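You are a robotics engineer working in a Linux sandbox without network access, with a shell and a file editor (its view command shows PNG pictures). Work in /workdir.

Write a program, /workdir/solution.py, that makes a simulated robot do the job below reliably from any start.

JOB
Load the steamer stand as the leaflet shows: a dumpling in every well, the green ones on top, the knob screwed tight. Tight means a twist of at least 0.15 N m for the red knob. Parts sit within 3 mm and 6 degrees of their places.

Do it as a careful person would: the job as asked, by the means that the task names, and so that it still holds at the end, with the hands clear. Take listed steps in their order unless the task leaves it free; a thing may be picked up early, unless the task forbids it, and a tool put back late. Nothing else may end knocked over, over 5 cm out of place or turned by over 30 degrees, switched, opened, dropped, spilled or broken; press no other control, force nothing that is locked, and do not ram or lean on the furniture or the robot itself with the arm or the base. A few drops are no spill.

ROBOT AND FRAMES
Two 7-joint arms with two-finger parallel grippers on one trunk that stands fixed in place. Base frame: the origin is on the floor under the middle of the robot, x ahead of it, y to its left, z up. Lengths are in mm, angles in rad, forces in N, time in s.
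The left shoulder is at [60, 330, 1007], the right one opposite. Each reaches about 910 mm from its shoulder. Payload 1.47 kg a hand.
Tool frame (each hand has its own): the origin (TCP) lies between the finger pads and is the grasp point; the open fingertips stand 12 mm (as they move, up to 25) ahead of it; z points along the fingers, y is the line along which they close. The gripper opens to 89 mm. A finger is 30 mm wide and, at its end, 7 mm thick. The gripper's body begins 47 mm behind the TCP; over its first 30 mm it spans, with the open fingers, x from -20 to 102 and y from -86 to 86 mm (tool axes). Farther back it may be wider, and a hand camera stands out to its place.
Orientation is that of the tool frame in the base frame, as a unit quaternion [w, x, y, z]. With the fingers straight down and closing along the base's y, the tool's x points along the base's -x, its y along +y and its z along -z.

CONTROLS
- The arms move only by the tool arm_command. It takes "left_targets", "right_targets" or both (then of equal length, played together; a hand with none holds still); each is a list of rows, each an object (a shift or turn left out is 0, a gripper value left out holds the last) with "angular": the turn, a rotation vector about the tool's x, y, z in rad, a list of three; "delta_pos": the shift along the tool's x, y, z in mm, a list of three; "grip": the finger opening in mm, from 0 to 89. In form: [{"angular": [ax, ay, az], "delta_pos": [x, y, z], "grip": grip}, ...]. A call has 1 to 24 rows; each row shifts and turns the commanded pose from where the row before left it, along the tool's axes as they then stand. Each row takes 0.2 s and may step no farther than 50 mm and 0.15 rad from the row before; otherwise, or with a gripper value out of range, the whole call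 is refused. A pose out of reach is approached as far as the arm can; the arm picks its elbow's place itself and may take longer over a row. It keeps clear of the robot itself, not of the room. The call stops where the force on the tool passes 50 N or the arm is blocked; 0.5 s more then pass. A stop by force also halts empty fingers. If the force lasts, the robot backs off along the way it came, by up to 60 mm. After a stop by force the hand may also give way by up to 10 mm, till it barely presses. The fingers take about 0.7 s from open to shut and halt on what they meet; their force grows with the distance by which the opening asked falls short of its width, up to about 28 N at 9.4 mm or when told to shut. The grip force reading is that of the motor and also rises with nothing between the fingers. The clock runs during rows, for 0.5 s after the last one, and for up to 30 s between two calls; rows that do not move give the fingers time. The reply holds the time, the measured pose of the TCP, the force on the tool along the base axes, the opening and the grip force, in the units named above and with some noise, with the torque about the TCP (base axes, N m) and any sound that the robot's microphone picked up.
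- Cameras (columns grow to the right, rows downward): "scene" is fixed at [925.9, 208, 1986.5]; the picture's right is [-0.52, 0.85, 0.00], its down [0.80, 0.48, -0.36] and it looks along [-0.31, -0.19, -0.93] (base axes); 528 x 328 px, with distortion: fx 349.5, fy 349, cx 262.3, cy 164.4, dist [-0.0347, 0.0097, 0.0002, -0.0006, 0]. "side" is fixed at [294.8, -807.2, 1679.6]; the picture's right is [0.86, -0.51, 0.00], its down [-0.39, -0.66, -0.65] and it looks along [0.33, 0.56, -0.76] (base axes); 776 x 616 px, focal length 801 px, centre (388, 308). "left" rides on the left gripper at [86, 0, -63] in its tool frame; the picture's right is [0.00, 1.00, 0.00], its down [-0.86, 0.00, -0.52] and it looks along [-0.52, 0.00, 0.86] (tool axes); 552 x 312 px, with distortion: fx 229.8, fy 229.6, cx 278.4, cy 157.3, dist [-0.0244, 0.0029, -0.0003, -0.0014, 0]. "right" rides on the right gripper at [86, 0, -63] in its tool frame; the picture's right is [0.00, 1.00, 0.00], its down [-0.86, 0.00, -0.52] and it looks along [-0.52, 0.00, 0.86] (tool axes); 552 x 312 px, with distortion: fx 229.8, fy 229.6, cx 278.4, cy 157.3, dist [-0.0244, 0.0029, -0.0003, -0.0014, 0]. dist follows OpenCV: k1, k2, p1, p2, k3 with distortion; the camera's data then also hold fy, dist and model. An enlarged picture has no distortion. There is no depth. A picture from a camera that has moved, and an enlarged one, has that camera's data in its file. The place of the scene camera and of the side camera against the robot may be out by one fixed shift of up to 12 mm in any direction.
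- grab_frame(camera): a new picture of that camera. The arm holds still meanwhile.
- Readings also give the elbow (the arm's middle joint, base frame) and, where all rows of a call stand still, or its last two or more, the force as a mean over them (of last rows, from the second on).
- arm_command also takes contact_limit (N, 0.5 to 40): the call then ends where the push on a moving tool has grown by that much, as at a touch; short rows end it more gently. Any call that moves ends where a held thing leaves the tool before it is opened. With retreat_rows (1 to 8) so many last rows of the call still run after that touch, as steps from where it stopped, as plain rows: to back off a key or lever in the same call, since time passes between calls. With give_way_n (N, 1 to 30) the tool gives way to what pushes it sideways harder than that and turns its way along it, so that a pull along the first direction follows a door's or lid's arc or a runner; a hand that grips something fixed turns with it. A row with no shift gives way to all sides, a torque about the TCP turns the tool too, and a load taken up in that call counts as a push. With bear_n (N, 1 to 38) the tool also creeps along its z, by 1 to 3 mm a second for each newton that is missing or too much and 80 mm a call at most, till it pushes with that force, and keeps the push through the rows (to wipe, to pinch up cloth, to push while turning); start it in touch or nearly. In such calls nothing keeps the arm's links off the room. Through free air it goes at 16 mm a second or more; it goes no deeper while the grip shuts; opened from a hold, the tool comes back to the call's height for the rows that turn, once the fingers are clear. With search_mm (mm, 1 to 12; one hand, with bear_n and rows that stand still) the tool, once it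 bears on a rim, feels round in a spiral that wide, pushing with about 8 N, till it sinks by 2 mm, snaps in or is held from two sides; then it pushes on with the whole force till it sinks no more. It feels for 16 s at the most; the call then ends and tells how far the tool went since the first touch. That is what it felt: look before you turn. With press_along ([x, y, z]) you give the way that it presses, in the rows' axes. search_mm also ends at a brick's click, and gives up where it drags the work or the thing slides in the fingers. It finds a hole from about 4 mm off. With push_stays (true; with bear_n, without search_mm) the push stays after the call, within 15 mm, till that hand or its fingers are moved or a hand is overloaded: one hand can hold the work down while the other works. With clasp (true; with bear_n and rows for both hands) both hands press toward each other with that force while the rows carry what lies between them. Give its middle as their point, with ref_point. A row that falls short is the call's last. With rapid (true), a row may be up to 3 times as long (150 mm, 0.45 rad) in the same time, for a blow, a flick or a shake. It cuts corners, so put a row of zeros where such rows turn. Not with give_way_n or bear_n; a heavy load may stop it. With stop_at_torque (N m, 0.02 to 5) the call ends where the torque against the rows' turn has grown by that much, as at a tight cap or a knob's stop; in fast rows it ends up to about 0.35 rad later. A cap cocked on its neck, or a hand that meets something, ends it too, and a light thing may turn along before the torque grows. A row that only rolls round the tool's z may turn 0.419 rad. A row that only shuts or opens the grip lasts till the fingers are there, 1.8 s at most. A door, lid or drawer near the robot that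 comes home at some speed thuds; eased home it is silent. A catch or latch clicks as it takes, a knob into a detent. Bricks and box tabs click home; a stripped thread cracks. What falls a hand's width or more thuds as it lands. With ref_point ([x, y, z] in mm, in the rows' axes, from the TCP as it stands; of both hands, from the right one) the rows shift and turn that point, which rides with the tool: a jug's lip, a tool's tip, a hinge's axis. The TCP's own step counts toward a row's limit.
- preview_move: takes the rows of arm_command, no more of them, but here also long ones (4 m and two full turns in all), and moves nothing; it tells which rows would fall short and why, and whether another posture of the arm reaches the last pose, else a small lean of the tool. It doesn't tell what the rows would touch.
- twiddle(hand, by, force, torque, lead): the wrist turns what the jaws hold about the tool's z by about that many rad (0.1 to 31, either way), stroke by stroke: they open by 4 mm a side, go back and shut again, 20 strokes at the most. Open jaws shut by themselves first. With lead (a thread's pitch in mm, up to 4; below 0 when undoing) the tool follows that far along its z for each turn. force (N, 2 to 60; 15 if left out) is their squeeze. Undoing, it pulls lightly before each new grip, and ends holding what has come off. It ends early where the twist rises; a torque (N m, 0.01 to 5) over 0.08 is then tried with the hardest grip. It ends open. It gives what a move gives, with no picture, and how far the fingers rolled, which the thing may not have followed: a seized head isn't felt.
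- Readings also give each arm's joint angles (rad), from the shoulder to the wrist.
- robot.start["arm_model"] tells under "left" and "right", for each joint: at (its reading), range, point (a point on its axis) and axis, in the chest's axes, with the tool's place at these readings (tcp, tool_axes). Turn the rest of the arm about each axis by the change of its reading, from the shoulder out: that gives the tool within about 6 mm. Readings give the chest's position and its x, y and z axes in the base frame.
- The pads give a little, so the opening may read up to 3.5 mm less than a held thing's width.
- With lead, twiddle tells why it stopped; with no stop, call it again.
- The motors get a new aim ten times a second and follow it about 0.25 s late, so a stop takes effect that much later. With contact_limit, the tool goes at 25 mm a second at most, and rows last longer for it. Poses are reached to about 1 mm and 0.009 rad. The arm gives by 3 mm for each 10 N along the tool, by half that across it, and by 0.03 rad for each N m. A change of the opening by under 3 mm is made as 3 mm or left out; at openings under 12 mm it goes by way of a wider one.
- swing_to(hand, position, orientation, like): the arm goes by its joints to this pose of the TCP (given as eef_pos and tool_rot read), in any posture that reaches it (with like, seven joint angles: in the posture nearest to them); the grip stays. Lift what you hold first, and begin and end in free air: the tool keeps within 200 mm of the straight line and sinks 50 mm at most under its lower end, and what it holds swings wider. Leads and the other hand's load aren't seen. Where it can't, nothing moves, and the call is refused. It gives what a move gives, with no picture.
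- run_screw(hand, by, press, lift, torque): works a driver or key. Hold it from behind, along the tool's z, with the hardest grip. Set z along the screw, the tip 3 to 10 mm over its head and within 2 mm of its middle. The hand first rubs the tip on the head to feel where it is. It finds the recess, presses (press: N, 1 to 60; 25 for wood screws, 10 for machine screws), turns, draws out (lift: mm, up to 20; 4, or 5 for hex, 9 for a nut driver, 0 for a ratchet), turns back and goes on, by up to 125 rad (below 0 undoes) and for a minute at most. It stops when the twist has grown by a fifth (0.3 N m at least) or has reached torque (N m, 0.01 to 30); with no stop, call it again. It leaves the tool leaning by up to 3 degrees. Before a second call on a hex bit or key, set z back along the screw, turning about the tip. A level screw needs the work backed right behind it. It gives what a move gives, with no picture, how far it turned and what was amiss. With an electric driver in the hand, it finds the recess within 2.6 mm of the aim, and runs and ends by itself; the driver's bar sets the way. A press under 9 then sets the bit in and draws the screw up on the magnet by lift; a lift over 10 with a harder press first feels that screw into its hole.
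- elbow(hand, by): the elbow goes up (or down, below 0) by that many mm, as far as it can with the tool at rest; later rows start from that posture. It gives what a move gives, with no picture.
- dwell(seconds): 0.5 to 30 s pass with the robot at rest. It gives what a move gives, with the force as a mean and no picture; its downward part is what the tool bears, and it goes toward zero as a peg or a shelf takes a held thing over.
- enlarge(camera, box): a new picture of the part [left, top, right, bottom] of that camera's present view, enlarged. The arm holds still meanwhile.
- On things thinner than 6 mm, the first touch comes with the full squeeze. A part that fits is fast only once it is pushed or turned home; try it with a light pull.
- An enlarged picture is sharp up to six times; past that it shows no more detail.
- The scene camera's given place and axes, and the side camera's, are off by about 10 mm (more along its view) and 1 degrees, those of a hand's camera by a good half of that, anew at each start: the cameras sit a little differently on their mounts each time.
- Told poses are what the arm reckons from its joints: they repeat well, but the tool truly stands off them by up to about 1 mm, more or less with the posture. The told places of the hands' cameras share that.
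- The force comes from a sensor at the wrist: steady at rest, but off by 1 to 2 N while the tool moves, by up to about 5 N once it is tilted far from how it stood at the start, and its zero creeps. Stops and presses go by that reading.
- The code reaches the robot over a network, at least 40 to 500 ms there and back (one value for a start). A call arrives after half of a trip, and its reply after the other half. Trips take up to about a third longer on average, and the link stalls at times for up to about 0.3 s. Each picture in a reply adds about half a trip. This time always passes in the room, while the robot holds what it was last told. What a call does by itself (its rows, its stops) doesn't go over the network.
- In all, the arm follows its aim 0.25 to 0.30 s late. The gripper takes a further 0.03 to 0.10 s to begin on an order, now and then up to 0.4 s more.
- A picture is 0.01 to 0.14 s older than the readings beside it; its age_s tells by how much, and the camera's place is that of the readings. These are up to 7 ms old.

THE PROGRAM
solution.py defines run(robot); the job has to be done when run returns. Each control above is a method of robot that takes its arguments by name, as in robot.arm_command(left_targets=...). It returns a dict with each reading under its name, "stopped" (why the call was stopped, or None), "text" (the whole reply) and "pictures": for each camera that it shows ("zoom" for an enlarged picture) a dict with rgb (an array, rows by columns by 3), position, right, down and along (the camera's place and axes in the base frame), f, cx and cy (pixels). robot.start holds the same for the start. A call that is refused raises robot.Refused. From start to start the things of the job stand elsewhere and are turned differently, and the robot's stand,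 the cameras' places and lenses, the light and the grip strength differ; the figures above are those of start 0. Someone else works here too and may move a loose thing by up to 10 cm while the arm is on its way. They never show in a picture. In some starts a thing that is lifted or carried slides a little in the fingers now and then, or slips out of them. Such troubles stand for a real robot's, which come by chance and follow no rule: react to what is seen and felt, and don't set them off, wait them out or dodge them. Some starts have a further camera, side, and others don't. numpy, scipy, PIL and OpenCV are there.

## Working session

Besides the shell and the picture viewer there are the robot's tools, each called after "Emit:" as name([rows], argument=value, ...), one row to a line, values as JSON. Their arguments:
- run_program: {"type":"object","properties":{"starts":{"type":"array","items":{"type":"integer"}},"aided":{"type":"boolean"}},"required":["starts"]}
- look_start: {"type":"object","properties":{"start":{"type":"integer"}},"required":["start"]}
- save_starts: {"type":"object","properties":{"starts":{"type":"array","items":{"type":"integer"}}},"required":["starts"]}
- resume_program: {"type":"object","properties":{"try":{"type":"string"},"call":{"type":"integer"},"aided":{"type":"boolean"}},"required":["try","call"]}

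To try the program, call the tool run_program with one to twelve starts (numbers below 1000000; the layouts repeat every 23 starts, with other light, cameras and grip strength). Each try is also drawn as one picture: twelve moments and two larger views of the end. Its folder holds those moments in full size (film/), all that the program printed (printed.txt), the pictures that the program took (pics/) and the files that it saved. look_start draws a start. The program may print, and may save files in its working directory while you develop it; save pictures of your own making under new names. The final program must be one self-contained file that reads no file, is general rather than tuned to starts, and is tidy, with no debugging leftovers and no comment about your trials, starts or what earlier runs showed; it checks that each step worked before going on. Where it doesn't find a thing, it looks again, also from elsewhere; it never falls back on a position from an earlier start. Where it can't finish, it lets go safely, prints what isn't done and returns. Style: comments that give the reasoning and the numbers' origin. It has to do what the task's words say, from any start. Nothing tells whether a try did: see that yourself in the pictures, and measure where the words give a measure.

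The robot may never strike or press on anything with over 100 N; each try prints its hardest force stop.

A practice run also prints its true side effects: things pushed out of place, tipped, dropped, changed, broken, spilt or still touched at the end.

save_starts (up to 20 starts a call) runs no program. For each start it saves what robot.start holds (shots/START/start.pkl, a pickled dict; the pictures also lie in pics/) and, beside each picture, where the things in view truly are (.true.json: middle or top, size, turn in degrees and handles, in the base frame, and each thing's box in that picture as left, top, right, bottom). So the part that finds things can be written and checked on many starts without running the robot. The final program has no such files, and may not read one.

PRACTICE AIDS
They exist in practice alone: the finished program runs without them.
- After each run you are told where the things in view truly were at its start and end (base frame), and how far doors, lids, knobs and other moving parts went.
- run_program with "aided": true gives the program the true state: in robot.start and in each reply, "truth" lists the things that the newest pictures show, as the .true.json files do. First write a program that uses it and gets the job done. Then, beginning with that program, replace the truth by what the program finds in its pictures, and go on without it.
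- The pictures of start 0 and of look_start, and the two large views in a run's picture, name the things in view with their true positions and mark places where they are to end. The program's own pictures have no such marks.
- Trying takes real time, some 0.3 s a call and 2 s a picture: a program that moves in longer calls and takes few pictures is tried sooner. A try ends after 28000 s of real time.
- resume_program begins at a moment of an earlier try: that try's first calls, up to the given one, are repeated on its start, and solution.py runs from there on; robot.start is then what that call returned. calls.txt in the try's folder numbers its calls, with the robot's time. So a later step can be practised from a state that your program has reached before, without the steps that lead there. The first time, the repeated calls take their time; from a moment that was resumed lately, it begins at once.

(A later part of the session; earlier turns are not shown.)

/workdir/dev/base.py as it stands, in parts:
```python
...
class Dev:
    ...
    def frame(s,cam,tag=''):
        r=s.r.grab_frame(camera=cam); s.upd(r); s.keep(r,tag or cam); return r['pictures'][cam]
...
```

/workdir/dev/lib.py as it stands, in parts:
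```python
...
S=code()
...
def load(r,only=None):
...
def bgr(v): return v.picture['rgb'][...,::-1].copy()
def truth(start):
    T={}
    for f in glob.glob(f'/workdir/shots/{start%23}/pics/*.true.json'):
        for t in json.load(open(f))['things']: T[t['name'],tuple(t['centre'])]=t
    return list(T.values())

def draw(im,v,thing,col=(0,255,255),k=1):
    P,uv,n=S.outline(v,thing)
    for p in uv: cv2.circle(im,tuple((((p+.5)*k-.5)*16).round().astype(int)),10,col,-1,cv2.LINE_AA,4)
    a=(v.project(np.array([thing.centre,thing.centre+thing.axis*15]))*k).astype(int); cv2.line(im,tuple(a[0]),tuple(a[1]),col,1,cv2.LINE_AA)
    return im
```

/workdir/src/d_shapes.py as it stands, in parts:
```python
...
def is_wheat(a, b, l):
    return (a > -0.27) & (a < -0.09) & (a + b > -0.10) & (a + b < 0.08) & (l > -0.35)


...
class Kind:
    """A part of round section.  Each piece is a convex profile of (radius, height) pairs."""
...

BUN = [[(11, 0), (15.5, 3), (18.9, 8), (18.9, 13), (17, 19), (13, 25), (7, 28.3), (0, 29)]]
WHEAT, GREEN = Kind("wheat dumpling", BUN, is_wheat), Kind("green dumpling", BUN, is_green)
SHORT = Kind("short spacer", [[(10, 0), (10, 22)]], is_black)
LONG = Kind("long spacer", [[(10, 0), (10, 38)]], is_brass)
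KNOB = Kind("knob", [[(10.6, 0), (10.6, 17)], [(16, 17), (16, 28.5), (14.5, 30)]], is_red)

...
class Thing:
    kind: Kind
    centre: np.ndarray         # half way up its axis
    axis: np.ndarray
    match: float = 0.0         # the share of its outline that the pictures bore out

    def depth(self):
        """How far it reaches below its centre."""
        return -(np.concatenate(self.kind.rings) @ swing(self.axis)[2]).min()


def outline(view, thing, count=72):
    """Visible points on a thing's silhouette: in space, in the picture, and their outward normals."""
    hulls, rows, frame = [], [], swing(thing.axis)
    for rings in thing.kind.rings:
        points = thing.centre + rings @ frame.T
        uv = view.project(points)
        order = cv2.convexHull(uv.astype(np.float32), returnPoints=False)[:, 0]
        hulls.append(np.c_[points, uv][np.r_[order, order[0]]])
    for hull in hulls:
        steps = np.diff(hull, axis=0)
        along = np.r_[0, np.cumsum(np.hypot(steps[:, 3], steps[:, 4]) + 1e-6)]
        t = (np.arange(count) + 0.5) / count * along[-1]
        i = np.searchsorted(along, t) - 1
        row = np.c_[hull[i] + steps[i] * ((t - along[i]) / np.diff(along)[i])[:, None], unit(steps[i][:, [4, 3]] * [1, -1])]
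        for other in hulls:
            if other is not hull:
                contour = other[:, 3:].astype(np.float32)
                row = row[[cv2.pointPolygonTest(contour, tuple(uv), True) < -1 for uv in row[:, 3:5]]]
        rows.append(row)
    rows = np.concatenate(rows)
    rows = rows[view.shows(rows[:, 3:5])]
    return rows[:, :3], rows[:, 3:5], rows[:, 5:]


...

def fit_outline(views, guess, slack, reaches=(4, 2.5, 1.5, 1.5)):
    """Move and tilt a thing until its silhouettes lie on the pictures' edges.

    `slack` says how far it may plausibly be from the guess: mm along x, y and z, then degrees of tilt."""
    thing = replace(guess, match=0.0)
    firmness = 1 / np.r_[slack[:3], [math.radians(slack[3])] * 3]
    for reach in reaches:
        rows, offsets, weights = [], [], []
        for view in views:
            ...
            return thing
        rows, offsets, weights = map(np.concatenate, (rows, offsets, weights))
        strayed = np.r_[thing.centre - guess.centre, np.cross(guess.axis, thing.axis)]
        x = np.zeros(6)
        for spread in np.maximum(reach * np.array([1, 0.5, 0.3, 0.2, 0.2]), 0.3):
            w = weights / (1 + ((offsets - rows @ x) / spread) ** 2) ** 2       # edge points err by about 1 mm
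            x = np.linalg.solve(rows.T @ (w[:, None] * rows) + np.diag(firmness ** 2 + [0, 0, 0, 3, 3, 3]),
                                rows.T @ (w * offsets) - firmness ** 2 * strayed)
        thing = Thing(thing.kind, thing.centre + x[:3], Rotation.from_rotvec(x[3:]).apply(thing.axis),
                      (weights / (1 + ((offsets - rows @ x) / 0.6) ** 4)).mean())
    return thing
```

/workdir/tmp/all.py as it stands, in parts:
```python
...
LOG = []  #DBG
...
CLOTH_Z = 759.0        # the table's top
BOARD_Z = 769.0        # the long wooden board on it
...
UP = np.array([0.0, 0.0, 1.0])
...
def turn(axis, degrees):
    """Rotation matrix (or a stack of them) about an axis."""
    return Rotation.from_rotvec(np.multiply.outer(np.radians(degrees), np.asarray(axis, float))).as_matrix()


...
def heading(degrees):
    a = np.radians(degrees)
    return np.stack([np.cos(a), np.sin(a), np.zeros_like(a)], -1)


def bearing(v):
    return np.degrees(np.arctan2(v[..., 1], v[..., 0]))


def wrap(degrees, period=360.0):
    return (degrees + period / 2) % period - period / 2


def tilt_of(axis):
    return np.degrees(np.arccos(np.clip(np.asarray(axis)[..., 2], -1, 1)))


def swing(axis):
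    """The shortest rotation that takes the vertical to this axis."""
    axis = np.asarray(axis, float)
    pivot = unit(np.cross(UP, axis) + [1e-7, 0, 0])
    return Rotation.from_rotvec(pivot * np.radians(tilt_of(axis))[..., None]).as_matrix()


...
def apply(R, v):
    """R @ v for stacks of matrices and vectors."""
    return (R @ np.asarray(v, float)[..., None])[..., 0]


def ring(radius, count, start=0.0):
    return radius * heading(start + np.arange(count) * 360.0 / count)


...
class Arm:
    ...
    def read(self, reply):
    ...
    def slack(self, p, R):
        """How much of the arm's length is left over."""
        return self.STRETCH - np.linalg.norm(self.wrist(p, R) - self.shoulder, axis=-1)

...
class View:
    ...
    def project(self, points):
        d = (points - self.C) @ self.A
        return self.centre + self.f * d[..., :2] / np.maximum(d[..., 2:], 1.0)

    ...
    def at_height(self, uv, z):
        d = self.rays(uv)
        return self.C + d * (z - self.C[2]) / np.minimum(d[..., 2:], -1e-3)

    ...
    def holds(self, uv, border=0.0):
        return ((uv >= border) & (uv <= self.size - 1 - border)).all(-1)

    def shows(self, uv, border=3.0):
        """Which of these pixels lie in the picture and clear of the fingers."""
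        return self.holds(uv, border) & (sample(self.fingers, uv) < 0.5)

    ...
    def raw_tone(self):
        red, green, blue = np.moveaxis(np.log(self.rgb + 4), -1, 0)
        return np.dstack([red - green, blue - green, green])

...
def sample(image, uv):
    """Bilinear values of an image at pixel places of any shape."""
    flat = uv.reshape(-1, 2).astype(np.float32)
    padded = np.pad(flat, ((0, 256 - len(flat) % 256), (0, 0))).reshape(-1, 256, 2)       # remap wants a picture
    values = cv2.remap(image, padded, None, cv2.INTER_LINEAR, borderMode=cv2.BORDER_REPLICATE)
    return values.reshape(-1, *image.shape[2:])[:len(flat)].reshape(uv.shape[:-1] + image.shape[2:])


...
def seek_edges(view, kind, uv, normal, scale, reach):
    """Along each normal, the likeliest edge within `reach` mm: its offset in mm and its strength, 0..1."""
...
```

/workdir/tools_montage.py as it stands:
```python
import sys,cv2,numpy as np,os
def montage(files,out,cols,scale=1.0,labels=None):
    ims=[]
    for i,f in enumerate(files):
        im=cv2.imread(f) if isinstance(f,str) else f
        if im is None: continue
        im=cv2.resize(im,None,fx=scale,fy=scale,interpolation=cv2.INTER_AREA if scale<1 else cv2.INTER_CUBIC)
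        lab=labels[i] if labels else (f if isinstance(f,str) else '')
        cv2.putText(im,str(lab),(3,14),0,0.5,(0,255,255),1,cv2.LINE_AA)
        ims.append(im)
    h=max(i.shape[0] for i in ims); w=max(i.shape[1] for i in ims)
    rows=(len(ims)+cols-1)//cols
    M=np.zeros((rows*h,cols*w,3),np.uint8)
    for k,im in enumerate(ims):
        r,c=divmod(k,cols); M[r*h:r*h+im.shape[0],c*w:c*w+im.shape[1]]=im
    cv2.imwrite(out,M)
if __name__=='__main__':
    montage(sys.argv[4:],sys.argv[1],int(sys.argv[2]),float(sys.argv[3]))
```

View /workdir/tmp/m1.png

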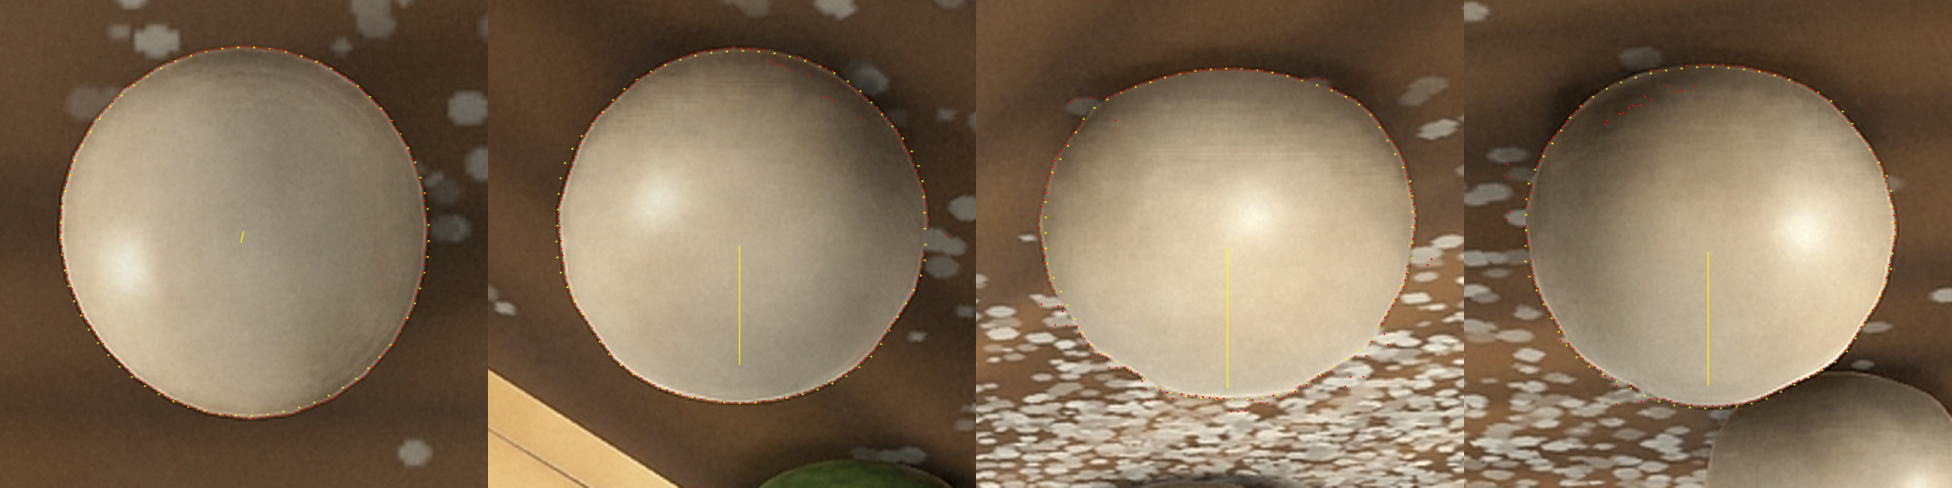

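```bash
cd /workdir && python3 - <<'E'
s=open('src/d_shapes.py').read()
s=s.replace("(l > -0.35)","(l > -0.7)")
s=s.replace("BUN = [[(11, 0), (15.5, 3), (18.9, 8), (18.9, 13), (17, 19), (13, 25), (7, 28.3), (0, 29)]]","BUN = [[(12, 0), (15.9, 2.5), (18.9, 8.9), (18.6, 16), (14.8, 23.4), (8.4, 28), (0, 29)]]")
s=s.replace("[[(10.6, 0), (10.6, 17)], [(16, 17), (16, 28.5), (14.5, 30)]], is_red)","""[[(10.4, 0), (10.4, 17)], [(15.7, 17), (15.7, 28.5), (14.4, 30)]], is_red)
PLATE = Kind("plate", [[(73, 17)]], is_steel)      # the rim alone: the wall below it mirrors the table
FOOT = Kind("stand", [[(64, 12)]], is_steel)
ROD = Kind("rod", [[(4, 0), (4, 28.7), (2.8, 30)]])                    # its top 30 mm
WELLS = ring(43, 4) + UP * (4 - PLATE.height / 2)                      # their floors, from a plate's centre
VENTS = np.array([well + ring(8, 6, bearing(well)) for well in WELLS])  # six dark holes in each""")
s=s.replace('''    axis: np.ndarray
    match: float = 0.0         # the share of its outline that the pictures bore out

    def depth(self):
        """How far it reaches below its centre."""
        return -(np.concatenate(self.kind.rings) @ swing(self.axis)[2]).min()
''','''    frame: np.ndarray          # z is its axis
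    match: float = 0.0         # the share of its outline that the pictures bore out

    @property
    def axis(self):
        return self.frame[:, 2]

    def place(self, points):
        return self.centre + points @ self.frame.T

    def moved(self, x, match=0.0):
        """Shifted by x[:3] and turned by the rotation vector x[3:]."""
        return Thing(self.kind, self.centre + x[:3], Rotation.from_rotvec(x[3:]).as_matrix() @ self.frame, match)

    def bottom(self):
        return self.place(np.concatenate(self.kind.rings))[:, 2].min()


def standing(kind, point, floor, yaw=0.0):
    return Thing(kind, np.r_[point[:2], floor + kind.height / 2], turn(UP, yaw))
''')
s=s.replace("hulls, rows, frame = [], [], swing(thing.axis)","hulls, rows = [], []").replace("points = thing.centre + rings @ frame.T","points = thing.place(rings)")
s=s.replace('''        thing = Thing(thing.kind, thing.centre + x[:3], Rotation.from_rotvec(x[3:]).apply(thing.axis),
                      (weights / (1 + ((offsets - rows @ x) / 0.6) ** 4)).mean())
    return thing
''','''        thing = thing.moved(x, (weights / (1 + ((offsets - rows @ x) / tolerance) ** 4)).mean())
    return thing


def dark_spots(view, scale):
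    """Centres of the spots that are of a vent's size (2.4 mm) and darker than all round them."""
    grey = view.rgb.mean(2)
    around = cv2.morphologyEx(grey, cv2.MORPH_CLOSE, disc(2.5 * scale))
    dark = 1 - grey / (around + 1)
    count, labels, stats, _ = cv2.connectedComponentsWithStats((dark > 0.2).astype(np.uint8))
    size, area = stats[:, 2:4].max(1) / scale, stats[:, 4] / scale ** 2
    keep = np.nonzero((area > 0.5) & (size < 5) & (np.arange(count) > 0))[0]
    return np.reshape(ndimage.center_of_mass(dark - 0.15, labels, keep), (-1, 2))[:, ::-1]


def fit_vents(views, guess, slack, reach=12.0):
    """Fit a plate's pose to its vents, sought within `reach` mm of the guess.  Its match is their count.

    `slack`: mm along x, y and z, degrees of tilt and of yaw."""
    pairs = []
    for view in views:
        spots = dark_spots(view, float(view.scale(guess.centre)))
        for vents in VENTS if len(spots) >= 4 else []:
            uv, scale = view.project(guess.place(vents)), view.scale(guess.place(vents[0]))
            shifts = (spots[:, None] - uv).reshape(-1, 2)
            shifts = shifts[np.linalg.norm(shifts, axis=1) < reach * scale]
            if len(shifts):
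                miss, nearest = cKDTree(spots).query(uv + shifts[:, None])
                best = np.minimum(miss, 2 * scale).sum(1).argmin()
                hit = miss[best] < 2 * scale
                if hit.sum() >= 4:          # a hexagon that is off by one side shares two corners only
                    pairs.append((view, vents[hit], spots[nearest[best, hit]], scale))
    if not pairs:
        return replace(guess, match=0)
    firmness = 1 / np.r_[slack[:3], np.radians([slack[3], slack[3], slack[4]])]
    errors = lambda x: np.concatenate([(v.project(guess.moved(x).place(P)) - uv) / s for v, P, uv, s in pairs])
    x = least_squares(lambda x: np.r_[errors(x).ravel(), 0.3 * firmness * x], np.zeros(6), loss="soft_l1",
                      f_scale=0.3, x_scale=[1, 1, 1, 0.02, 0.02, 0.02]).x
    return guess.moved(x, (np.linalg.norm(errors(x), axis=1) < 1.2).sum())


def disc(radius):
    return cv2.getStructuringElement(cv2.MORPH_ELLIPSE, (2 * max(round(radius), 1) + 1,) * 2)
''')
s=s.replace("reaches=(4, 2.5, 1.5, 1.5)):","reaches=(4, 2.5, 1.5, 1.5), tolerance=0.6):")
open('src/d_shapes.py','w').write(s)
E
cat > src/e_scene.py <<'E'
# ----------------------------------------------------------------------------------------------
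# What lies where
# ----------------------------------------------------------------------------------------------
SMALL = (WHEAT, GREEN, SHORT, LONG, KNOB)


def colour_mask(view, colour):
    return colour(*np.moveaxis(view.tone, -1, 0))


def thick_spots(mask, least, apart):
    """Pixel places (column, row) and radii of the largest circles that fit a mask, `apart` from each other."""
    depth = cv2.distanceTransform(np.pad(mask, 1).astype(np.uint8), cv2.DIST_L2, 5)[1:-1, 1:-1]
    spots = []
    while depth.max() >= least:
        _, radius, _, place = cv2.minMaxLoc(depth)
        spots.append((np.array(place, float), radius))
        cv2.circle(depth, place, round(max(apart, 1.4 * radius)), 0, -1)
    return spots


def blobs(view, kind, scale):
    """Pixels at which a part of this kind may be."""
    mask = colour_mask(view, kind.colour) & (view.fingers < 0.5)
    if kind is WHEAT:
        mask &= view.contrast < 0.10 + 0.15 / scale
    mask = cv2.morphologyEx(mask.astype(np.uint8), cv2.MORPH_OPEN, disc(scale))
    # Highlights and bores leave holes.
    mask = ndimage.binary_fill_holes(cv2.morphologyEx(mask, cv2.MORPH_CLOSE, disc((0 if kind is WHEAT else 3) * scale)))
    if kind in (WHEAT, GREEN):
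        return [uv for uv, radius in thick_spots(mask, 9 * scale, 26 * scale) if radius < 24 * scale]
    count, _, stats, centres = cv2.connectedComponentsWithStats(mask.astype(np.uint8))
    return [centres[i] for i in range(1, count) if 130 < stats[i, 4] / scale ** 2 < 1600]


def coloured_share(views, thing):
    """How much of the thing's inside has its kind's colour."""
    shares = []
    for view in views:
        uv = outline(view, thing)[1]
        middle = view.project(thing.centre)
        uv = np.concatenate([middle + k * (uv - middle) for k in (0.6, 0.7, 0.8)])
        shares.append(thing.kind.colour(*sample(view.tone, uv).T))
    return np.concatenate(shares + [[False]]).mean()


def best_pose(views, kind, point, floor):
    """The pose that explains the pictures best, of a part near `point` that rests at about this height."""
    upright = fit_outline(views, standing(kind, point, floor), (10, 10, 0.1, 0.1), (6, 4, 2.5, 1.5))
    if upright.match > 0.85:
        return upright
    tilts, yaws = {SHORT: ([90], 180), LONG: ([90], 180), KNOB: ([90, 180], 360)}.get(kind, ([30, 71, 159], 360))
    fits = []
    for tilt in tilts:
        for yaw in np.arange(0, yaws if tilt < 180 else 1, 45 if kind in (SHORT, LONG, KNOB) else 90):
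            guess = Thing(kind, np.r_[point[:2], 0], turn(heading(yaw), tilt))
            guess.centre[2] = floor - guess.bottom()
            fits.append(fit_outline(views, guess, (10, 10, 3, 30), (6, 4, 2.5, 1.5)))
    best = fit_outline(views, max(fits, key=lambda fit: fit.match), (10, 10, 3, 30), (2.5, 1.5, 1.5))
    return best if best.match > upright.match + 0.07 and tilt_of(best.axis) > 8 else upright


class Table:
    """The board's outline and the furniture round it, worked out from views from above."""

    CELL = 2.5
    GRID = np.stack(np.meshgrid(np.arange(300, 1000, CELL), np.arange(-850, 850, CELL), indexing="ij"), -1)

    def chart(self, views, colour, z):
        """For each cell of the plane at this height, the share of the views that show this colour there."""
        points = np.dstack([self.GRID, np.full(self.GRID.shape[:2], z)])
        votes, seen = np.zeros((2, *points.shape[:2]))
        for view in views:
            uv = view.project(points)
            shown = view.shows(uv)
            seen += shown
            votes += shown * sample(colour_mask(view, colour).astype(np.float32), uv)
        return votes / np.maximum(seen, 1)

    def discs(self, views):
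        """The plates, and the stand's foot: a steel disc of its size without vents."""
        steel = cv2.morphologyEx((self.chart(views, is_steel, BOARD_Z + 15) > 0.4).astype(np.uint8),
                                 cv2.MORPH_CLOSE, disc(1))
        plates, feet = [], []
        for (column, row), radius in thick_spots(ndimage.binary_fill_holes(steel), 45 / self.CELL, 100 / self.CELL):
            point = np.r_[self.GRID[int(row), int(column)], BOARD_Z]
            near = [view for view in views if view.holds(view.project(point), -30)]
            rim = fit_outline(near, standing(PLATE, point, BOARD_Z), (30, 30, 3, 5), (14, 8, 4, 2), 1.2)
            plate = max((fit_vents(near, replace(rim, frame=rim.frame @ turn(UP, yaw)), (10, 10, 4, 6, 20))
                         for yaw in range(0, 90, 15)), key=lambda fit: fit.match)
            foot = fit_outline(near, standing(FOOT, point, BOARD_Z), (30, 30, 0.1, 0.1), (14, 8, 4, 2), 1.2)
            if plate.match >= 14:
                plates.append(plate)
            elif foot.match > 0.5:
                feet.append(foot)
        return plates, max(feet, key=lambda fit: fit.match, default=None)

    def find_board(self, views, point):
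        """The board is the stretch of wood round this point."""
        wood = cv2.morphologyEx((self.chart(views, is_wood, BOARD_Z) > 0.6).astype(np.uint8), cv2.MORPH_OPEN, disc(2))
        labels = ndimage.label(wood)[0]
        near = labels[(np.linalg.norm(self.GRID - point[:2], axis=-1) < 110) & (labels > 0)]
        cells = self.GRID[labels == np.bincount(near).argmax()]
        self.axes = turn(UP, wrap(cv2.minAreaRect(cells.astype(np.float32))[2], 90))[:2, :2]
        limits = []
        for along in (cells @ self.axes).T:
            counts, edges = np.histogram(along, np.arange(along.min(), along.max() + 2 * self.CELL, self.CELL))
            limits.append(edges[np.nonzero(counts > 0.15 * counts.max())[0][[0, -1]] + [0, 1]])
        self.middle, self.half = np.mean(limits, 1), np.diff(limits)[:, 0] / 2

    def inset(self, points):
        """How far points lie inside the board's outline; below 0 if outside."""
        return (self.half - abs(points[..., :2] @ self.axes - self.middle)).min(-1)

    def floor(self, points, margin=0.0):
        return np.where(self.inset(points) > -margin, BOARD_Z, CLOTH_Z)

    def find_parts(self, views, kinds=SMALL):
        """The small parts that lie on the board or on the cloth."""
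        found = []
        for kind in kinds:
            points = []
            for view in views:
                middle = view.at_height(view.centre, BOARD_Z + 10)
                for uv in blobs(view, kind, float(view.scale(middle))):
                    point = view.at_height(uv, BOARD_Z + 12)
                    points.append((-min(*uv, *(view.size - uv)),
                                   *view.at_height(uv, self.floor(point) + kind.height / 2)))
            tried = []
            for point in np.reshape(sorted(points), (-1, 4))[:, 1:]:        # those far from a border first
                if self.inset(point) < -220 or any(np.linalg.norm((point - p)[:2]) < 17 for p in tried):
                    continue
                near = [view for view in views if view.holds(view.project(point), 5 * view.scale(point))]
                thing = best_pose(near, kind, point, self.floor(point))
                share = coloured_share(near, thing)
                tried += [point]
                good = thing.match > 0.45 and share > 0.55 and CLOTH_Z - 6 < thing.bottom() < BOARD_Z + 9
                LOG.append(('cand', kind.name, thing.centre, thing.axis, thing.match, share, len(near), good))  #DBG
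                if good:
                    tried += [thing.centre]
                    found.append(thing)
        found.sort(key=lambda thing: -thing.match)
        return [thing for i, thing in enumerate(found)
                if all(np.linalg.norm(thing.centre - other.centre) > 17 for other in found[:i])]


def measure_tint(camera, views):
    """The board is by far the commonest brown in view; its tone tells a camera's cast and exposure."""
    tones = np.concatenate([view.raw_tone[::4, ::4].reshape(-1, 3) for view in views])
    brown = tones[(tones[:, 0] > 0.17) & (tones[:, 0] < 0.55) & (tones[:, 1] < -0.1)]
    camera.tint = np.median(brown, 0)
    for view in views:
        view.__dict__.pop("tone", None)


E
cat >> dev/lib.py <<'E'
RUNS=['014_start1','014_start4','014_start8','014_start10','015_start25','015_start28','015_start32','015_start41','015_start42','015_start44']
def survey(r):
    V,L=load('runs/'+r); V=[v for v in V if v.meta['by'].endswith('/run')]
    for h in('left','right'):
        W=[v for v in V if v.meta['hand']==h]; cam=W[0].camera
        for v in W: v.camera=cam
        S.measure_tint(cam,[v for v in W if v.C[0]>500])
    return V
E
cat > dev/d1.py <<'E'
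from lib import *
import time
for r in (sys.argv[1:] or RUNS):
    V=survey(r); T=truth(int(r.split('start')[1])); t0=time.time(); S.LOG.clear()
    tb=S.Table(); plates,foot=tb.discs(V); tb.find_board(V,foot.centre); t1=time.time(); parts=tb.find_parts(V)
    print(r,V[0].camera.tint,V[-1].camera.tint,'board',tb.middle-foot.centre[:2],tb.half,S.bearing(tb.axes[:,0]).round(1),f't {t1-t0:.1f} {time.time()-t1:.1f}',[sum(p.kind is k for p in parts) for k in S.SMALL],len(plates))
    allp=plates+[foot]+parts; out=[]
    for t in T:
        c=np.array(t['centre']); p=min(allp,key=lambda p:np.linalg.norm((p.centre-c)[:2])); e=p.centre-c
        if p is foot: e[2]=0
        if np.abs(e).max()>2.5 or abs(S.tilt_of(p.axis)-t['tilt'])>5 or p.match<.65 or (p.kind is S.PLATE and abs(S.wrap(S.bearing(p.frame[:,0])-t['yaw']-45,90))>1.5): print('    ',t['name'],c,t['tilt'],'err',e,'tilt',S.tilt_of(p.axis).round(),round(p.match,2))
    print('    rejected',[(e[1][:5],e[2][:2].round().tolist(),round(float(e[4]),2),round(float(e[5]),2)) for e in S.LOG if e[0]=='cand' and not e[-1] and e[4]>.3])
    if len(sys.argv)>1:
        ims=[]
        for v in V:
            im=bgr(v)
            for p in allp:
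                if v.holds(v.project(p.centre),-100): draw(im,v,p)
            ims.append(im)
        montage(ims,'tmp/m1.png',4,.85)
E
python3 dev/d1.py
```

```text
Traceback (most recent call last):
  File "/workdir/dev/d1.py", line 5, in <module>
    tb=S.Table(); plates,foot=tb.discs(V); tb.find_board(V,foot.centre); t1=time.time(); parts=tb.find_parts(V)
                                                           ^^^^^^^^^^^
AttributeError: 'NoneType' object has no attribute 'centre'
```

```bash
cd /workdir && cat > dev/d2.py <<'E'
from lib import *
V=survey(sys.argv[1]); tb=S.Table(); print(V[0].camera.tint,V[-1].camera.tint)
im=np.dstack([tb.chart(V,c,z) for c,z in((S.is_steel,784),(S.is_cloth,759),(S.is_wood,769))])
cv2.imwrite('tmp/m1.png',cv2.resize((im[::-1,::-1]*255).astype(np.uint8),None,fx=2,fy=2))
v=V[3]; t=S.fit_outline([v],S.standing(S.FOOT,np.array(truth(1)[0]['centre']),769),(30,30,.1,.1),(14,8,4,2),1.2); print(t.centre,t.match,truth(1)[0])
P,uv,n=S.outline(v,t); print(len(uv),uv[:2],n[:2],v.project(t.centre))
E
python3 dev/d2.py 014_start1
```

```text
[ 0.29 -0.31  4.41] [ 0.36 -0.36  4.43]
[576.1   88.31 775.  ] 0.6827678881714309 {'name': 'steamer stand', 'centre': [578.0, 90.0, 853.0], 'size': [128.0, 128.0, 169.0], 'yaw': -90.0, 'tilt': 0, 'foot_top_z': [769.0, 938.0], 'box': [198, 138, 270, 250]}
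44 [[169.07 194.7 ]
 [176.64 196.29]] [[ 0.21 -0.98]
 [ 0.33 -0.94]] [154.89 280.77]
```

View /workdir/tmp/m1.png

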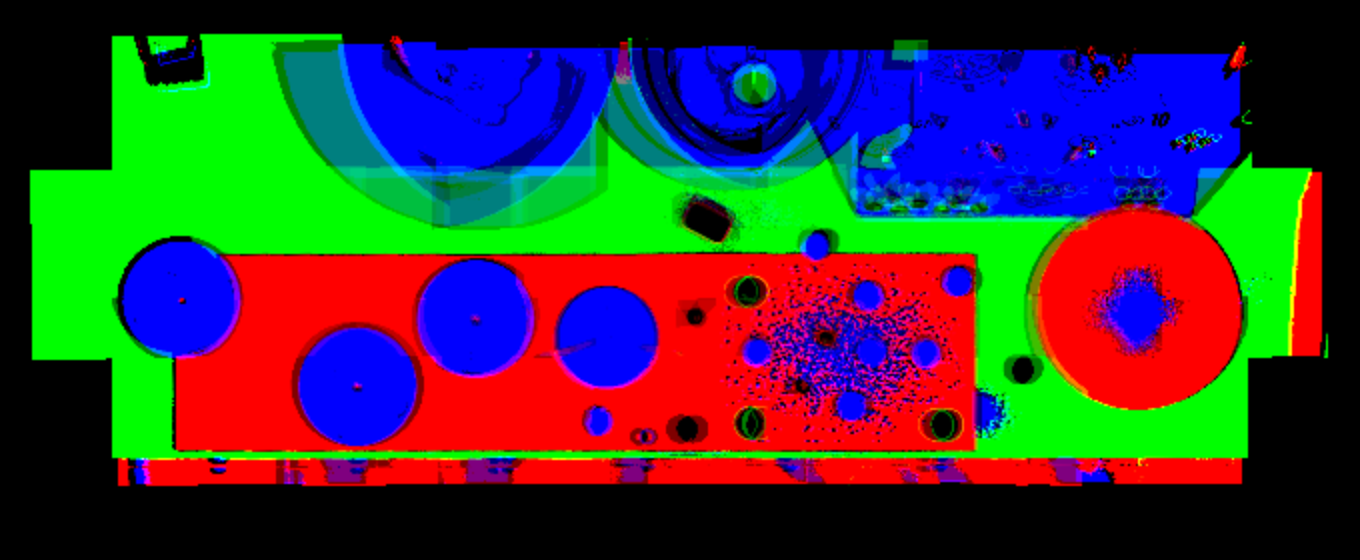

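```bash
cd /workdir && cat > dev/d3.py <<'E'
from lib import *
for r in RUNS[:5]:
    V=survey(r); T=truth(int(r.split('start')[1]))
    for name,rs,h in(('steamer stand',(60,61,62,63,64),12),('steamer plate',(71,72,73,74),17)):
        t=[t for t in T if t['name']==name and t['tilt']==0][0]; c=np.array(t['centre']); c[2]=775; W=[v for v in V if v.holds(v.project(c),-30)]; out=[]
        for rr in rs:
            K=S.Kind('x',[[(rr,h)]],S.is_steel); f=S.fit_outline(W,S.standing(K,c,769),(30,30,30,.1),(8,4,2,2),.6); out.append((round(float(f.match),2),rr,(f.centre-c)[:2].round(1).tolist(),round(f.centre[2]+h/2-769,1)))
        print(r,name,len(W),max(out))
E
python3 dev/d3.py
```

```text
014_start1 steamer stand 6 (0.67, 63, [-0.2, 0.0], np.float64(4.8))
014_start1 steamer plate 3 (0.96, 73, [-0.8, -0.8], np.float64(17.1))
014_start4 steamer stand 3 (0.7, 63, [-0.3, 0.2], np.float64(6.9))
014_start4 steamer plate 4 (0.9, 73, [0.3, -0.2], np.float64(17.9))
014_start8 steamer stand 5 (0.73, 63, [-0.7, -0.0], np.float64(6.8))
014_start8 steamer plate 4 (0.77, 73, [-0.5, -0.3], np.float64(16.8))
014_start10 steamer stand 3 (0.52, 64, [1.1, -0.7], np.float64(4.3))
014_start10 steamer plate 3 (0.9, 73, [0.4, -0.4], np.float64(18.5))
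015_start25 steamer stand 6 (0.61, 64, [0.3, -0.0], np.float64(4.7))
015_start25 steamer plate 4 (0.96, 73, [0.2, -0.2], np.float64(17.1))
```

```bash
cd /workdir && sed -i 's/FOOT = Kind("stand", \[\[(64, 12)\]\], is_steel)/FOOT = Kind("stand", [[(63.5, 5), (0, 12)]], is_steel)/' src/d_shapes.py && python3 dev/d1.py
```

```text
014_start1 [ 0.29 -0.31  4.41] [ 0.36 -0.36  4.43] board [-18.69  39.74] [123.75 500.  ] 0.0 t 3.0 14.2 [8, 4, 1, 2, 0] 3
     short spacer [453.  41. 780.] 0 err [19.52 61.42  3.5 ] tilt 0.0 0.98
     wheat dumpling [ 559. -241.  783.] 0 err [-0.01  0.04  0.5 ] tilt 0.0 0.49
     long spacer [ 577. -184.  788.] 0 err [ 0.02 -0.2   0.01] tilt 0.0 0.46
     wheat dumpling [559. -96. 783.] 0 err [ 0.31 -1.34  1.  ] tilt 19.0 0.82
     spinach dumpling [ 534. -427.  774.] 159 err [ 0.59 -1.24  3.82] tilt 26.0 0.78
    rejected [('short', [840.0, -306.0], 0.34, 0.18), ('short', [844.0, -574.0], 0.32, 0.21), ('short', [453.0, 41.0], 0.42, 0.63), ('knob', [462.0, -9.0], 0.88, 0.89)]
014_start4 [ 0.34 -0.4   4.27] [ 0.34 -0.41  4.42] board [-19.42  41.05] [123.75 498.75] 0.0 t 2.4 11.1 [8, 4, 0, 2, 1] 3
     short spacer [570. 128. 780.] 0 err [ -18.2  -102.98    8.  ] tilt 0.0 0.81
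     wheat dumpling [ 659. -291.  783.] 0 err [0.25 1.25 0.5 ] tilt 0.0 0.56
     wheat dumpling [ 695. -479.  774.] 159 err [-2.23  3.34  5.99] tilt 69.0 0.76
     wheat dumpling [608. -79. 783.] 0 err [ 0.14 -0.32  1.05] tilt 20.0 0.79
     wheat dumpling [ 727. -216.  783.] 0 err [0.66 0.17 1.68] tilt 24.0 0.68
     wheat dumpling [ 598. -439.  779.] 71 err [0.1  0.26 0.01] tilt 70.0 0.6
     wheat dumpling [ 668. -138.  783.] 0 err [-1.44  0.33  0.9 ] tilt 36.0 0.76
     spinach dumpling [ 731. -151.  783.] 0 err [-0.43 -0.15  1.95] tilt 14.0 0.76
    rejected [('short', [770.0, 19.0], 0.34, 0.64), ('short', [571.0, 128.0], 0.38, 0.64)]
014_start8 [ 0.31 -0.32  4.37] [ 0.28 -0.23  4.46] board [-18.82  41.4 ] [123.75 498.75] 0.0 t 3.7 12.2 [8, 4, 2, 2, 1] 3
     long spacer [ 766. -144.  769.] 90 err [-1.13  0.5  -0.77] tilt 88.0 0.47
     wheat dumpling [ 609. -246.  783.] 0 err [ 0.26 -0.98  1.04] tilt 15.0 0.8
     long spacer [495. -80. 788.] 0 err [-0.09 -0.28 -0.  ] tilt 0.0 0.61
     spinach dumpling [ 536. -386.  783.] 0 err [-0.71 -0.47  0.66] tilt 16.0 0.8
    rejected [('short', [939.0, -449.0], 0.44, 0.34)]
014_start10 [ 0.34 -0.4   4.51] [ 0.34 -0.42  4.5 ] board [-20.24 110.85] [123.75 430.  ] 0.0 t 2.5 14.9 [8, 4, 0, 1, 1] 3
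     short spacer [558. 176. 780.] 0 err [143.03  27.41  -1.46] tilt 0.0 62
     steamer plate [743. 565. 777.] 0 err [ 0.57 -0.45  2.53] tilt 0.0 48
     wheat dumpling [ 659. -291.  783.] 0 err [-1.47  1.3   0.49] tilt 14.0 0.5
     wheat dumpling [ 587. -151.  783.] 0 err [-0.32  0.7   0.51] tilt 0.0 0.6
     long spacer [546.  20. 788.] 0 err [  15.57 -106.34   -3.97] tilt 30.0 0.67
     wheat dumpling [ 635. -369.  783.] 0 err [-2.16  0.42 -0.22] tilt 22.0 0.85
     wheat dumpling [ 648. -110.  783.] 0 err [-0.9  0.6  0.5] tilt 0.0 0.63
     wheat dumpling [ 753. -331.  783.] 0 err [-1.23  0.99 -4.12] tilt 166.0 0.81
     wheat dumpling [562. -86. 783.] 0 err [-0.43 -0.34  1.03] tilt 30.0 0.67
     long spacer [ 571. -214.  788.] 0 err [-1.    0.78  0.01] tilt 0.0 0.61
     spinach dumpling [ 556. -312.  783.] 0 err [-0.66  1.66 -2.85] tilt 153.0 0.82
    rejected [('short', [559.0, 176.0], 0.32, 0.59), ('long ', [546.0, 21.0], 0.42, 0.94)]
015_start25 [ 0.34 -0.39  4.3 ] [ 0.32 -0.38  4.39] board [-18.55  43.86] [122.5  498.75] 0.0 t 4.2 14.4 [7, 4, 2, 1, 1] 3
     short spacer [ 703. -204.  769.] 90 err [ 1.35 -0.21  2.71] tilt 87.0 0.55
     wheat dumpling [ 559. -341.  783.] 0 err [-76.93  -4.07   0.51] tilt 0.0 0.68
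     wheat dumpling [ 556. -136.  783.] 0 err [ 1.72 -0.45 -3.6 ] tilt 168.0 0.94
     wheat dumpling [ 626. -268.  783.] 0 err [ 1.42 -0.39  1.47] tilt 12.0 0.7
     long spacer [ 680. -239.  788.] 0 err [ 24.35  34.79 -16.29] tilt 87.0 0.55
     wheat dumpling [ 561. -420.  783.] 0 err [ 0.9  -1.05  2.16] tilt 14.0 0.88
     wheat dumpling [ 490. -270.  783.] 0 err [ 0.72 -0.46  1.7 ] tilt 12.0 0.79
     wheat dumpling [ 559. -196.  783.] 0 err [ 1.94 -0.81 -3.12] tilt 171.0 0.86
     long spacer [467. -18. 788.] 0 err [ 0.26  0.16 -0.  ] tilt 0.0 0.64
     spinach dumpling [ 465. -106.  783.] 0 err [ 1.76 -0.58  0.63] tilt 155.0 0.96
    rejected [('wheat', [398.0, 231.0], 0.31, 0.6), ('wheat', [398.0, 286.0], 0.43, 0.29), ('long ', [684.0, -238.0], 0.41, 0.71), ('long ', [893.0, 465.0], 0.33, 0.77)]
015_start28 [ 0.32 -0.33  4.38] [ 0.3  -0.31  4.57] board [-19.49  40.46] [123.75 500.  ] 0.0 t 4.5 11.7 [8, 4, 2, 2, 1] 3
     wheat dumpling [ 609. -391.  783.] 0 err [ -2.37 -67.52   0.49] tilt 0.0 0.81
     long spacer [ 591. -161.  788.] 0 err [ 0.06 -0.45  0.02] tilt 0.0 0.64
    rejected [('wheat', [608.0, -392.0], 0.41, 0.97), ('short', [941.0, -584.0], 0.48, 0.5), ('short', [943.0, -454.0], 0.31, 0.36)]
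015_start32 [ 0.33 -0.34  4.33] [ 0.35 -0.35  4.45] board [-18.53  93.09] [122.5 447.5] 0.0 t 3.2 14.5 [8, 4, 1, 1, 1] 3
     short spacer [ 558. -147.  780.] 0 err [  0.8  -51.72   3.21] tilt 17.0 0.75
     wheat dumpling [ 591. -353.  783.] 0 err [-0.8  -1.01  0.51] tilt 0.0 0.54
     wheat dumpling [ 675. -266.  783.] 0 err [-0.13 -0.99 -4.62] tilt 165.0 0.89
     long spacer [ 480. -385.  788.] 0 err [-22.53 -57.26  -7.92] tilt 169.0 0.95
     wheat dumpling [ 634. -530.  774.] 161 err [-1.1  -0.1   0.14] tilt 155.0 0.81
     wheat dumpling [ 490. -270.  783.] 0 err [ 0.2  -1.17 -3.71] tilt 163.0 0.7
     wheat dumpling [ 459. -442.  783.] 0 err [-1.53 -0.26 -2.92] tilt 169.0 0.95
     wheat dumpling [ 559. -196.  783.] 0 err [-0.2  -2.72  0.21] tilt 17.0 0.75
     long spacer [460.   3. 788.] 0 err [ 0.3  -0.38 -0.  ] tilt 0.0 0.6
     spinach dumpling [ 461. -139.  783.] 0 err [-0.57 -2.73 -0.39] tilt 26.0 0.85
    rejected [('wheat', [401.0, -485.0], 0.33, 0.58), ('short', [557.0, -149.0], 0.41, 0.61), ('long ', [480.0, -390.0], 0.39, 0.75)]
015_start41 [ 0.35 -0.44  4.36] [ 0.35 -0.45  4.47] board [-18.93  40.78] [122.5 500. ] 0.0 t 3.0 13.3 [8, 4, 2, 3, 1] 3
     wheat dumpling [780. -14. 774.] 159 err [-0.33  0.27 -0.77] tilt 152.0 0.83
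     wheat dumpling [ 670. -211.  783.] 0 err [ 0.58 -0.07  0.76] tilt 16.0 0.78
     long spacer [ 594. -339.  788.] 0 err [ 0.16 -0.15  0.02] tilt 0.0 0.61
     wheat dumpling [ 639. -120.  783.] 0 err [-0.78 -0.46 -4.13] tilt 166.0 0.86
     long spacer [ 594. -269.  788.] 0 err [ 0.09 -0.19  0.01] tilt 0.0 0.54
     spinach dumpling [ 528. -426.  778.] 28 err [-0.11 -0.32  0.14] tilt 36.0 0.83
    rejected [('wheat', [941.0, -381.0], 0.39, 0.5), ('short', [806.0, -522.0], 0.38, 0.44), ('short', [941.0, -406.0], 0.32, 0.43), ('short', [940.0, -542.0], 0.52, 0.47)]
015_start42 [ 0.29 -0.32  4.57] [ 0.28 -0.3   4.59] board [-19.25  41.44] [123.75 501.25] 0.0 t 2.9 11.5 [7, 4, 3, 1, 1] 3
     short spacer [ 719. -360.  780.] 0 err [-1.76 -1.47 -0.01] tilt 0.0 0.49
     wheat dumpling [ 677. -188.  783.] 0 err [-0.63 -2.13 -0.25] tilt 11.0 0.75
     wheat dumpling [ 599. -332.  783.] 0 err [ 5.21 63.87  0.5 ] tilt 0.0 0.7
     long spacer [523. -72. 788.] 0 err [ 0.04 73.1  -0.  ] tilt 0.0 0.51
     wheat dumpling [ 745. -413.  778.] 26 err [-3.58 -1.38 -4.47] tilt 163.0 0.79
     long spacer [523.   1. 788.] 0 err [ 0.04  0.1  -0.  ] tilt 0.0 0.51
    rejected [('short', [937.0, -333.0], 0.34, 0.15), ('short', [938.0, -636.0], 0.5, 0.4), ('long ', [523.0, -74.0], 0.43, 0.99)]
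015_start44 [ 0.28 -0.3   4.47] [ 0.32 -0.32  4.52] board [-19.02  40.66] [123.75 500.  ] 0.0 t 2.9 10.6 [8, 4, 2, 2, 1] 3
     short spacer [555.  59. 780.] 0 err [-0.14 -0.54 -0.01] tilt 0.0 0.55
     wheat dumpling [ 659. -291.  783.] 0 err [-0.21 -0.15  0.5 ] tilt 0.0 0.54
    rejected [('wheat', [839.0, -463.0], 0.31, 0.64), ('wheat', [795.0, -123.0], 0.34, 0.74), ('short', [790.0, -102.0], 0.31, 0.2), ('short', [951.0, -144.0], 0.45, 0.0)]
```

```bash
cd /workdir && cat > dev/d4.py <<'E'
from lib import *
KK={'wheat dumpling':S.WHEAT,'spinach dumpling':S.GREEN,'short spacer':S.SHORT,'long spacer':S.LONG}
rows=[]
for r in RUNS:
    V=survey(r); T=truth(int(r.split('start')[1]))
    for t in T:
        if t['name'] in KK and t['tilt']==0:
            k=KK[t['name']]; c=np.array(t['centre'])
            for v in V:
                if v.holds(v.project(c),28):
                    f=S.fit_outline([v],S.standing(k,c+[2,-2,0],t['foot_top_z'][0]),(10,10,.1,.1),(6,4,2.5,1.5)); rows.append((f.match,k,v,f,np.linalg.norm((f.centre-c)[:2])))
ims=[];labs=[]
for k in KK.values():
    R=sorted([x for x in rows if x[1] is k],key=lambda x:x[0]); m=np.array([x[0] for x in R]); e=np.array([x[4] for x in R]); print(k.name,len(R),np.percentile(m,[0,5,25,50,90]),np.percentile(e,[50,90,97,100]))
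    for m,_,v,f,e in R[:24:2] if k is S.WHEAT else R[:12:2]:
        P,uv,n=S.outline(v,f); s=float(v.scale(f.centre)); o,st=S.seek_edges(v,k,uv,n,s,2.5); K=4; c=v.project(f.centre).round().astype(int)
        im=cv2.resize(cv2.getRectSubPix(bgr(v),(77,77),tuple(c.astype(float))),None,fx=K,fy=K,interpolation=cv2.INTER_CUBIC)
        for p,q,w in zip(uv,uv+n*(o*s)[:,None],st):
            cv2.circle(im,tuple(((p-c+38.5)*K).astype(int)),1,(0,255,255),-1); cv2.circle(im,tuple(((q-c+38.5)*K).astype(int)),1,(0,0,255) if w>.4 else (255,0,0),-1)
        ims.append(im); labs.append(f'{m:.2f} {e:.1f}')
montage(ims,'tmp/m1.png',6,1,labs)
E
python3 dev/d4.py
```

```text
wheat dumpling 139 [0.1  0.43 0.77 0.85 0.94] [0.94 2.02 2.35 5.88]
green dumpling 14 [0.68 0.75 0.81 0.87 0.94] [0.93 2.03 2.55 2.86]
short spacer 19 [0.18 0.44 0.54 0.62 0.77] [0.71 2.26 4.38 6.78]
long spacer 47 [0.51 0.54 0.68 0.77 0.85] [0.64 1.48 2.   2.46]
```

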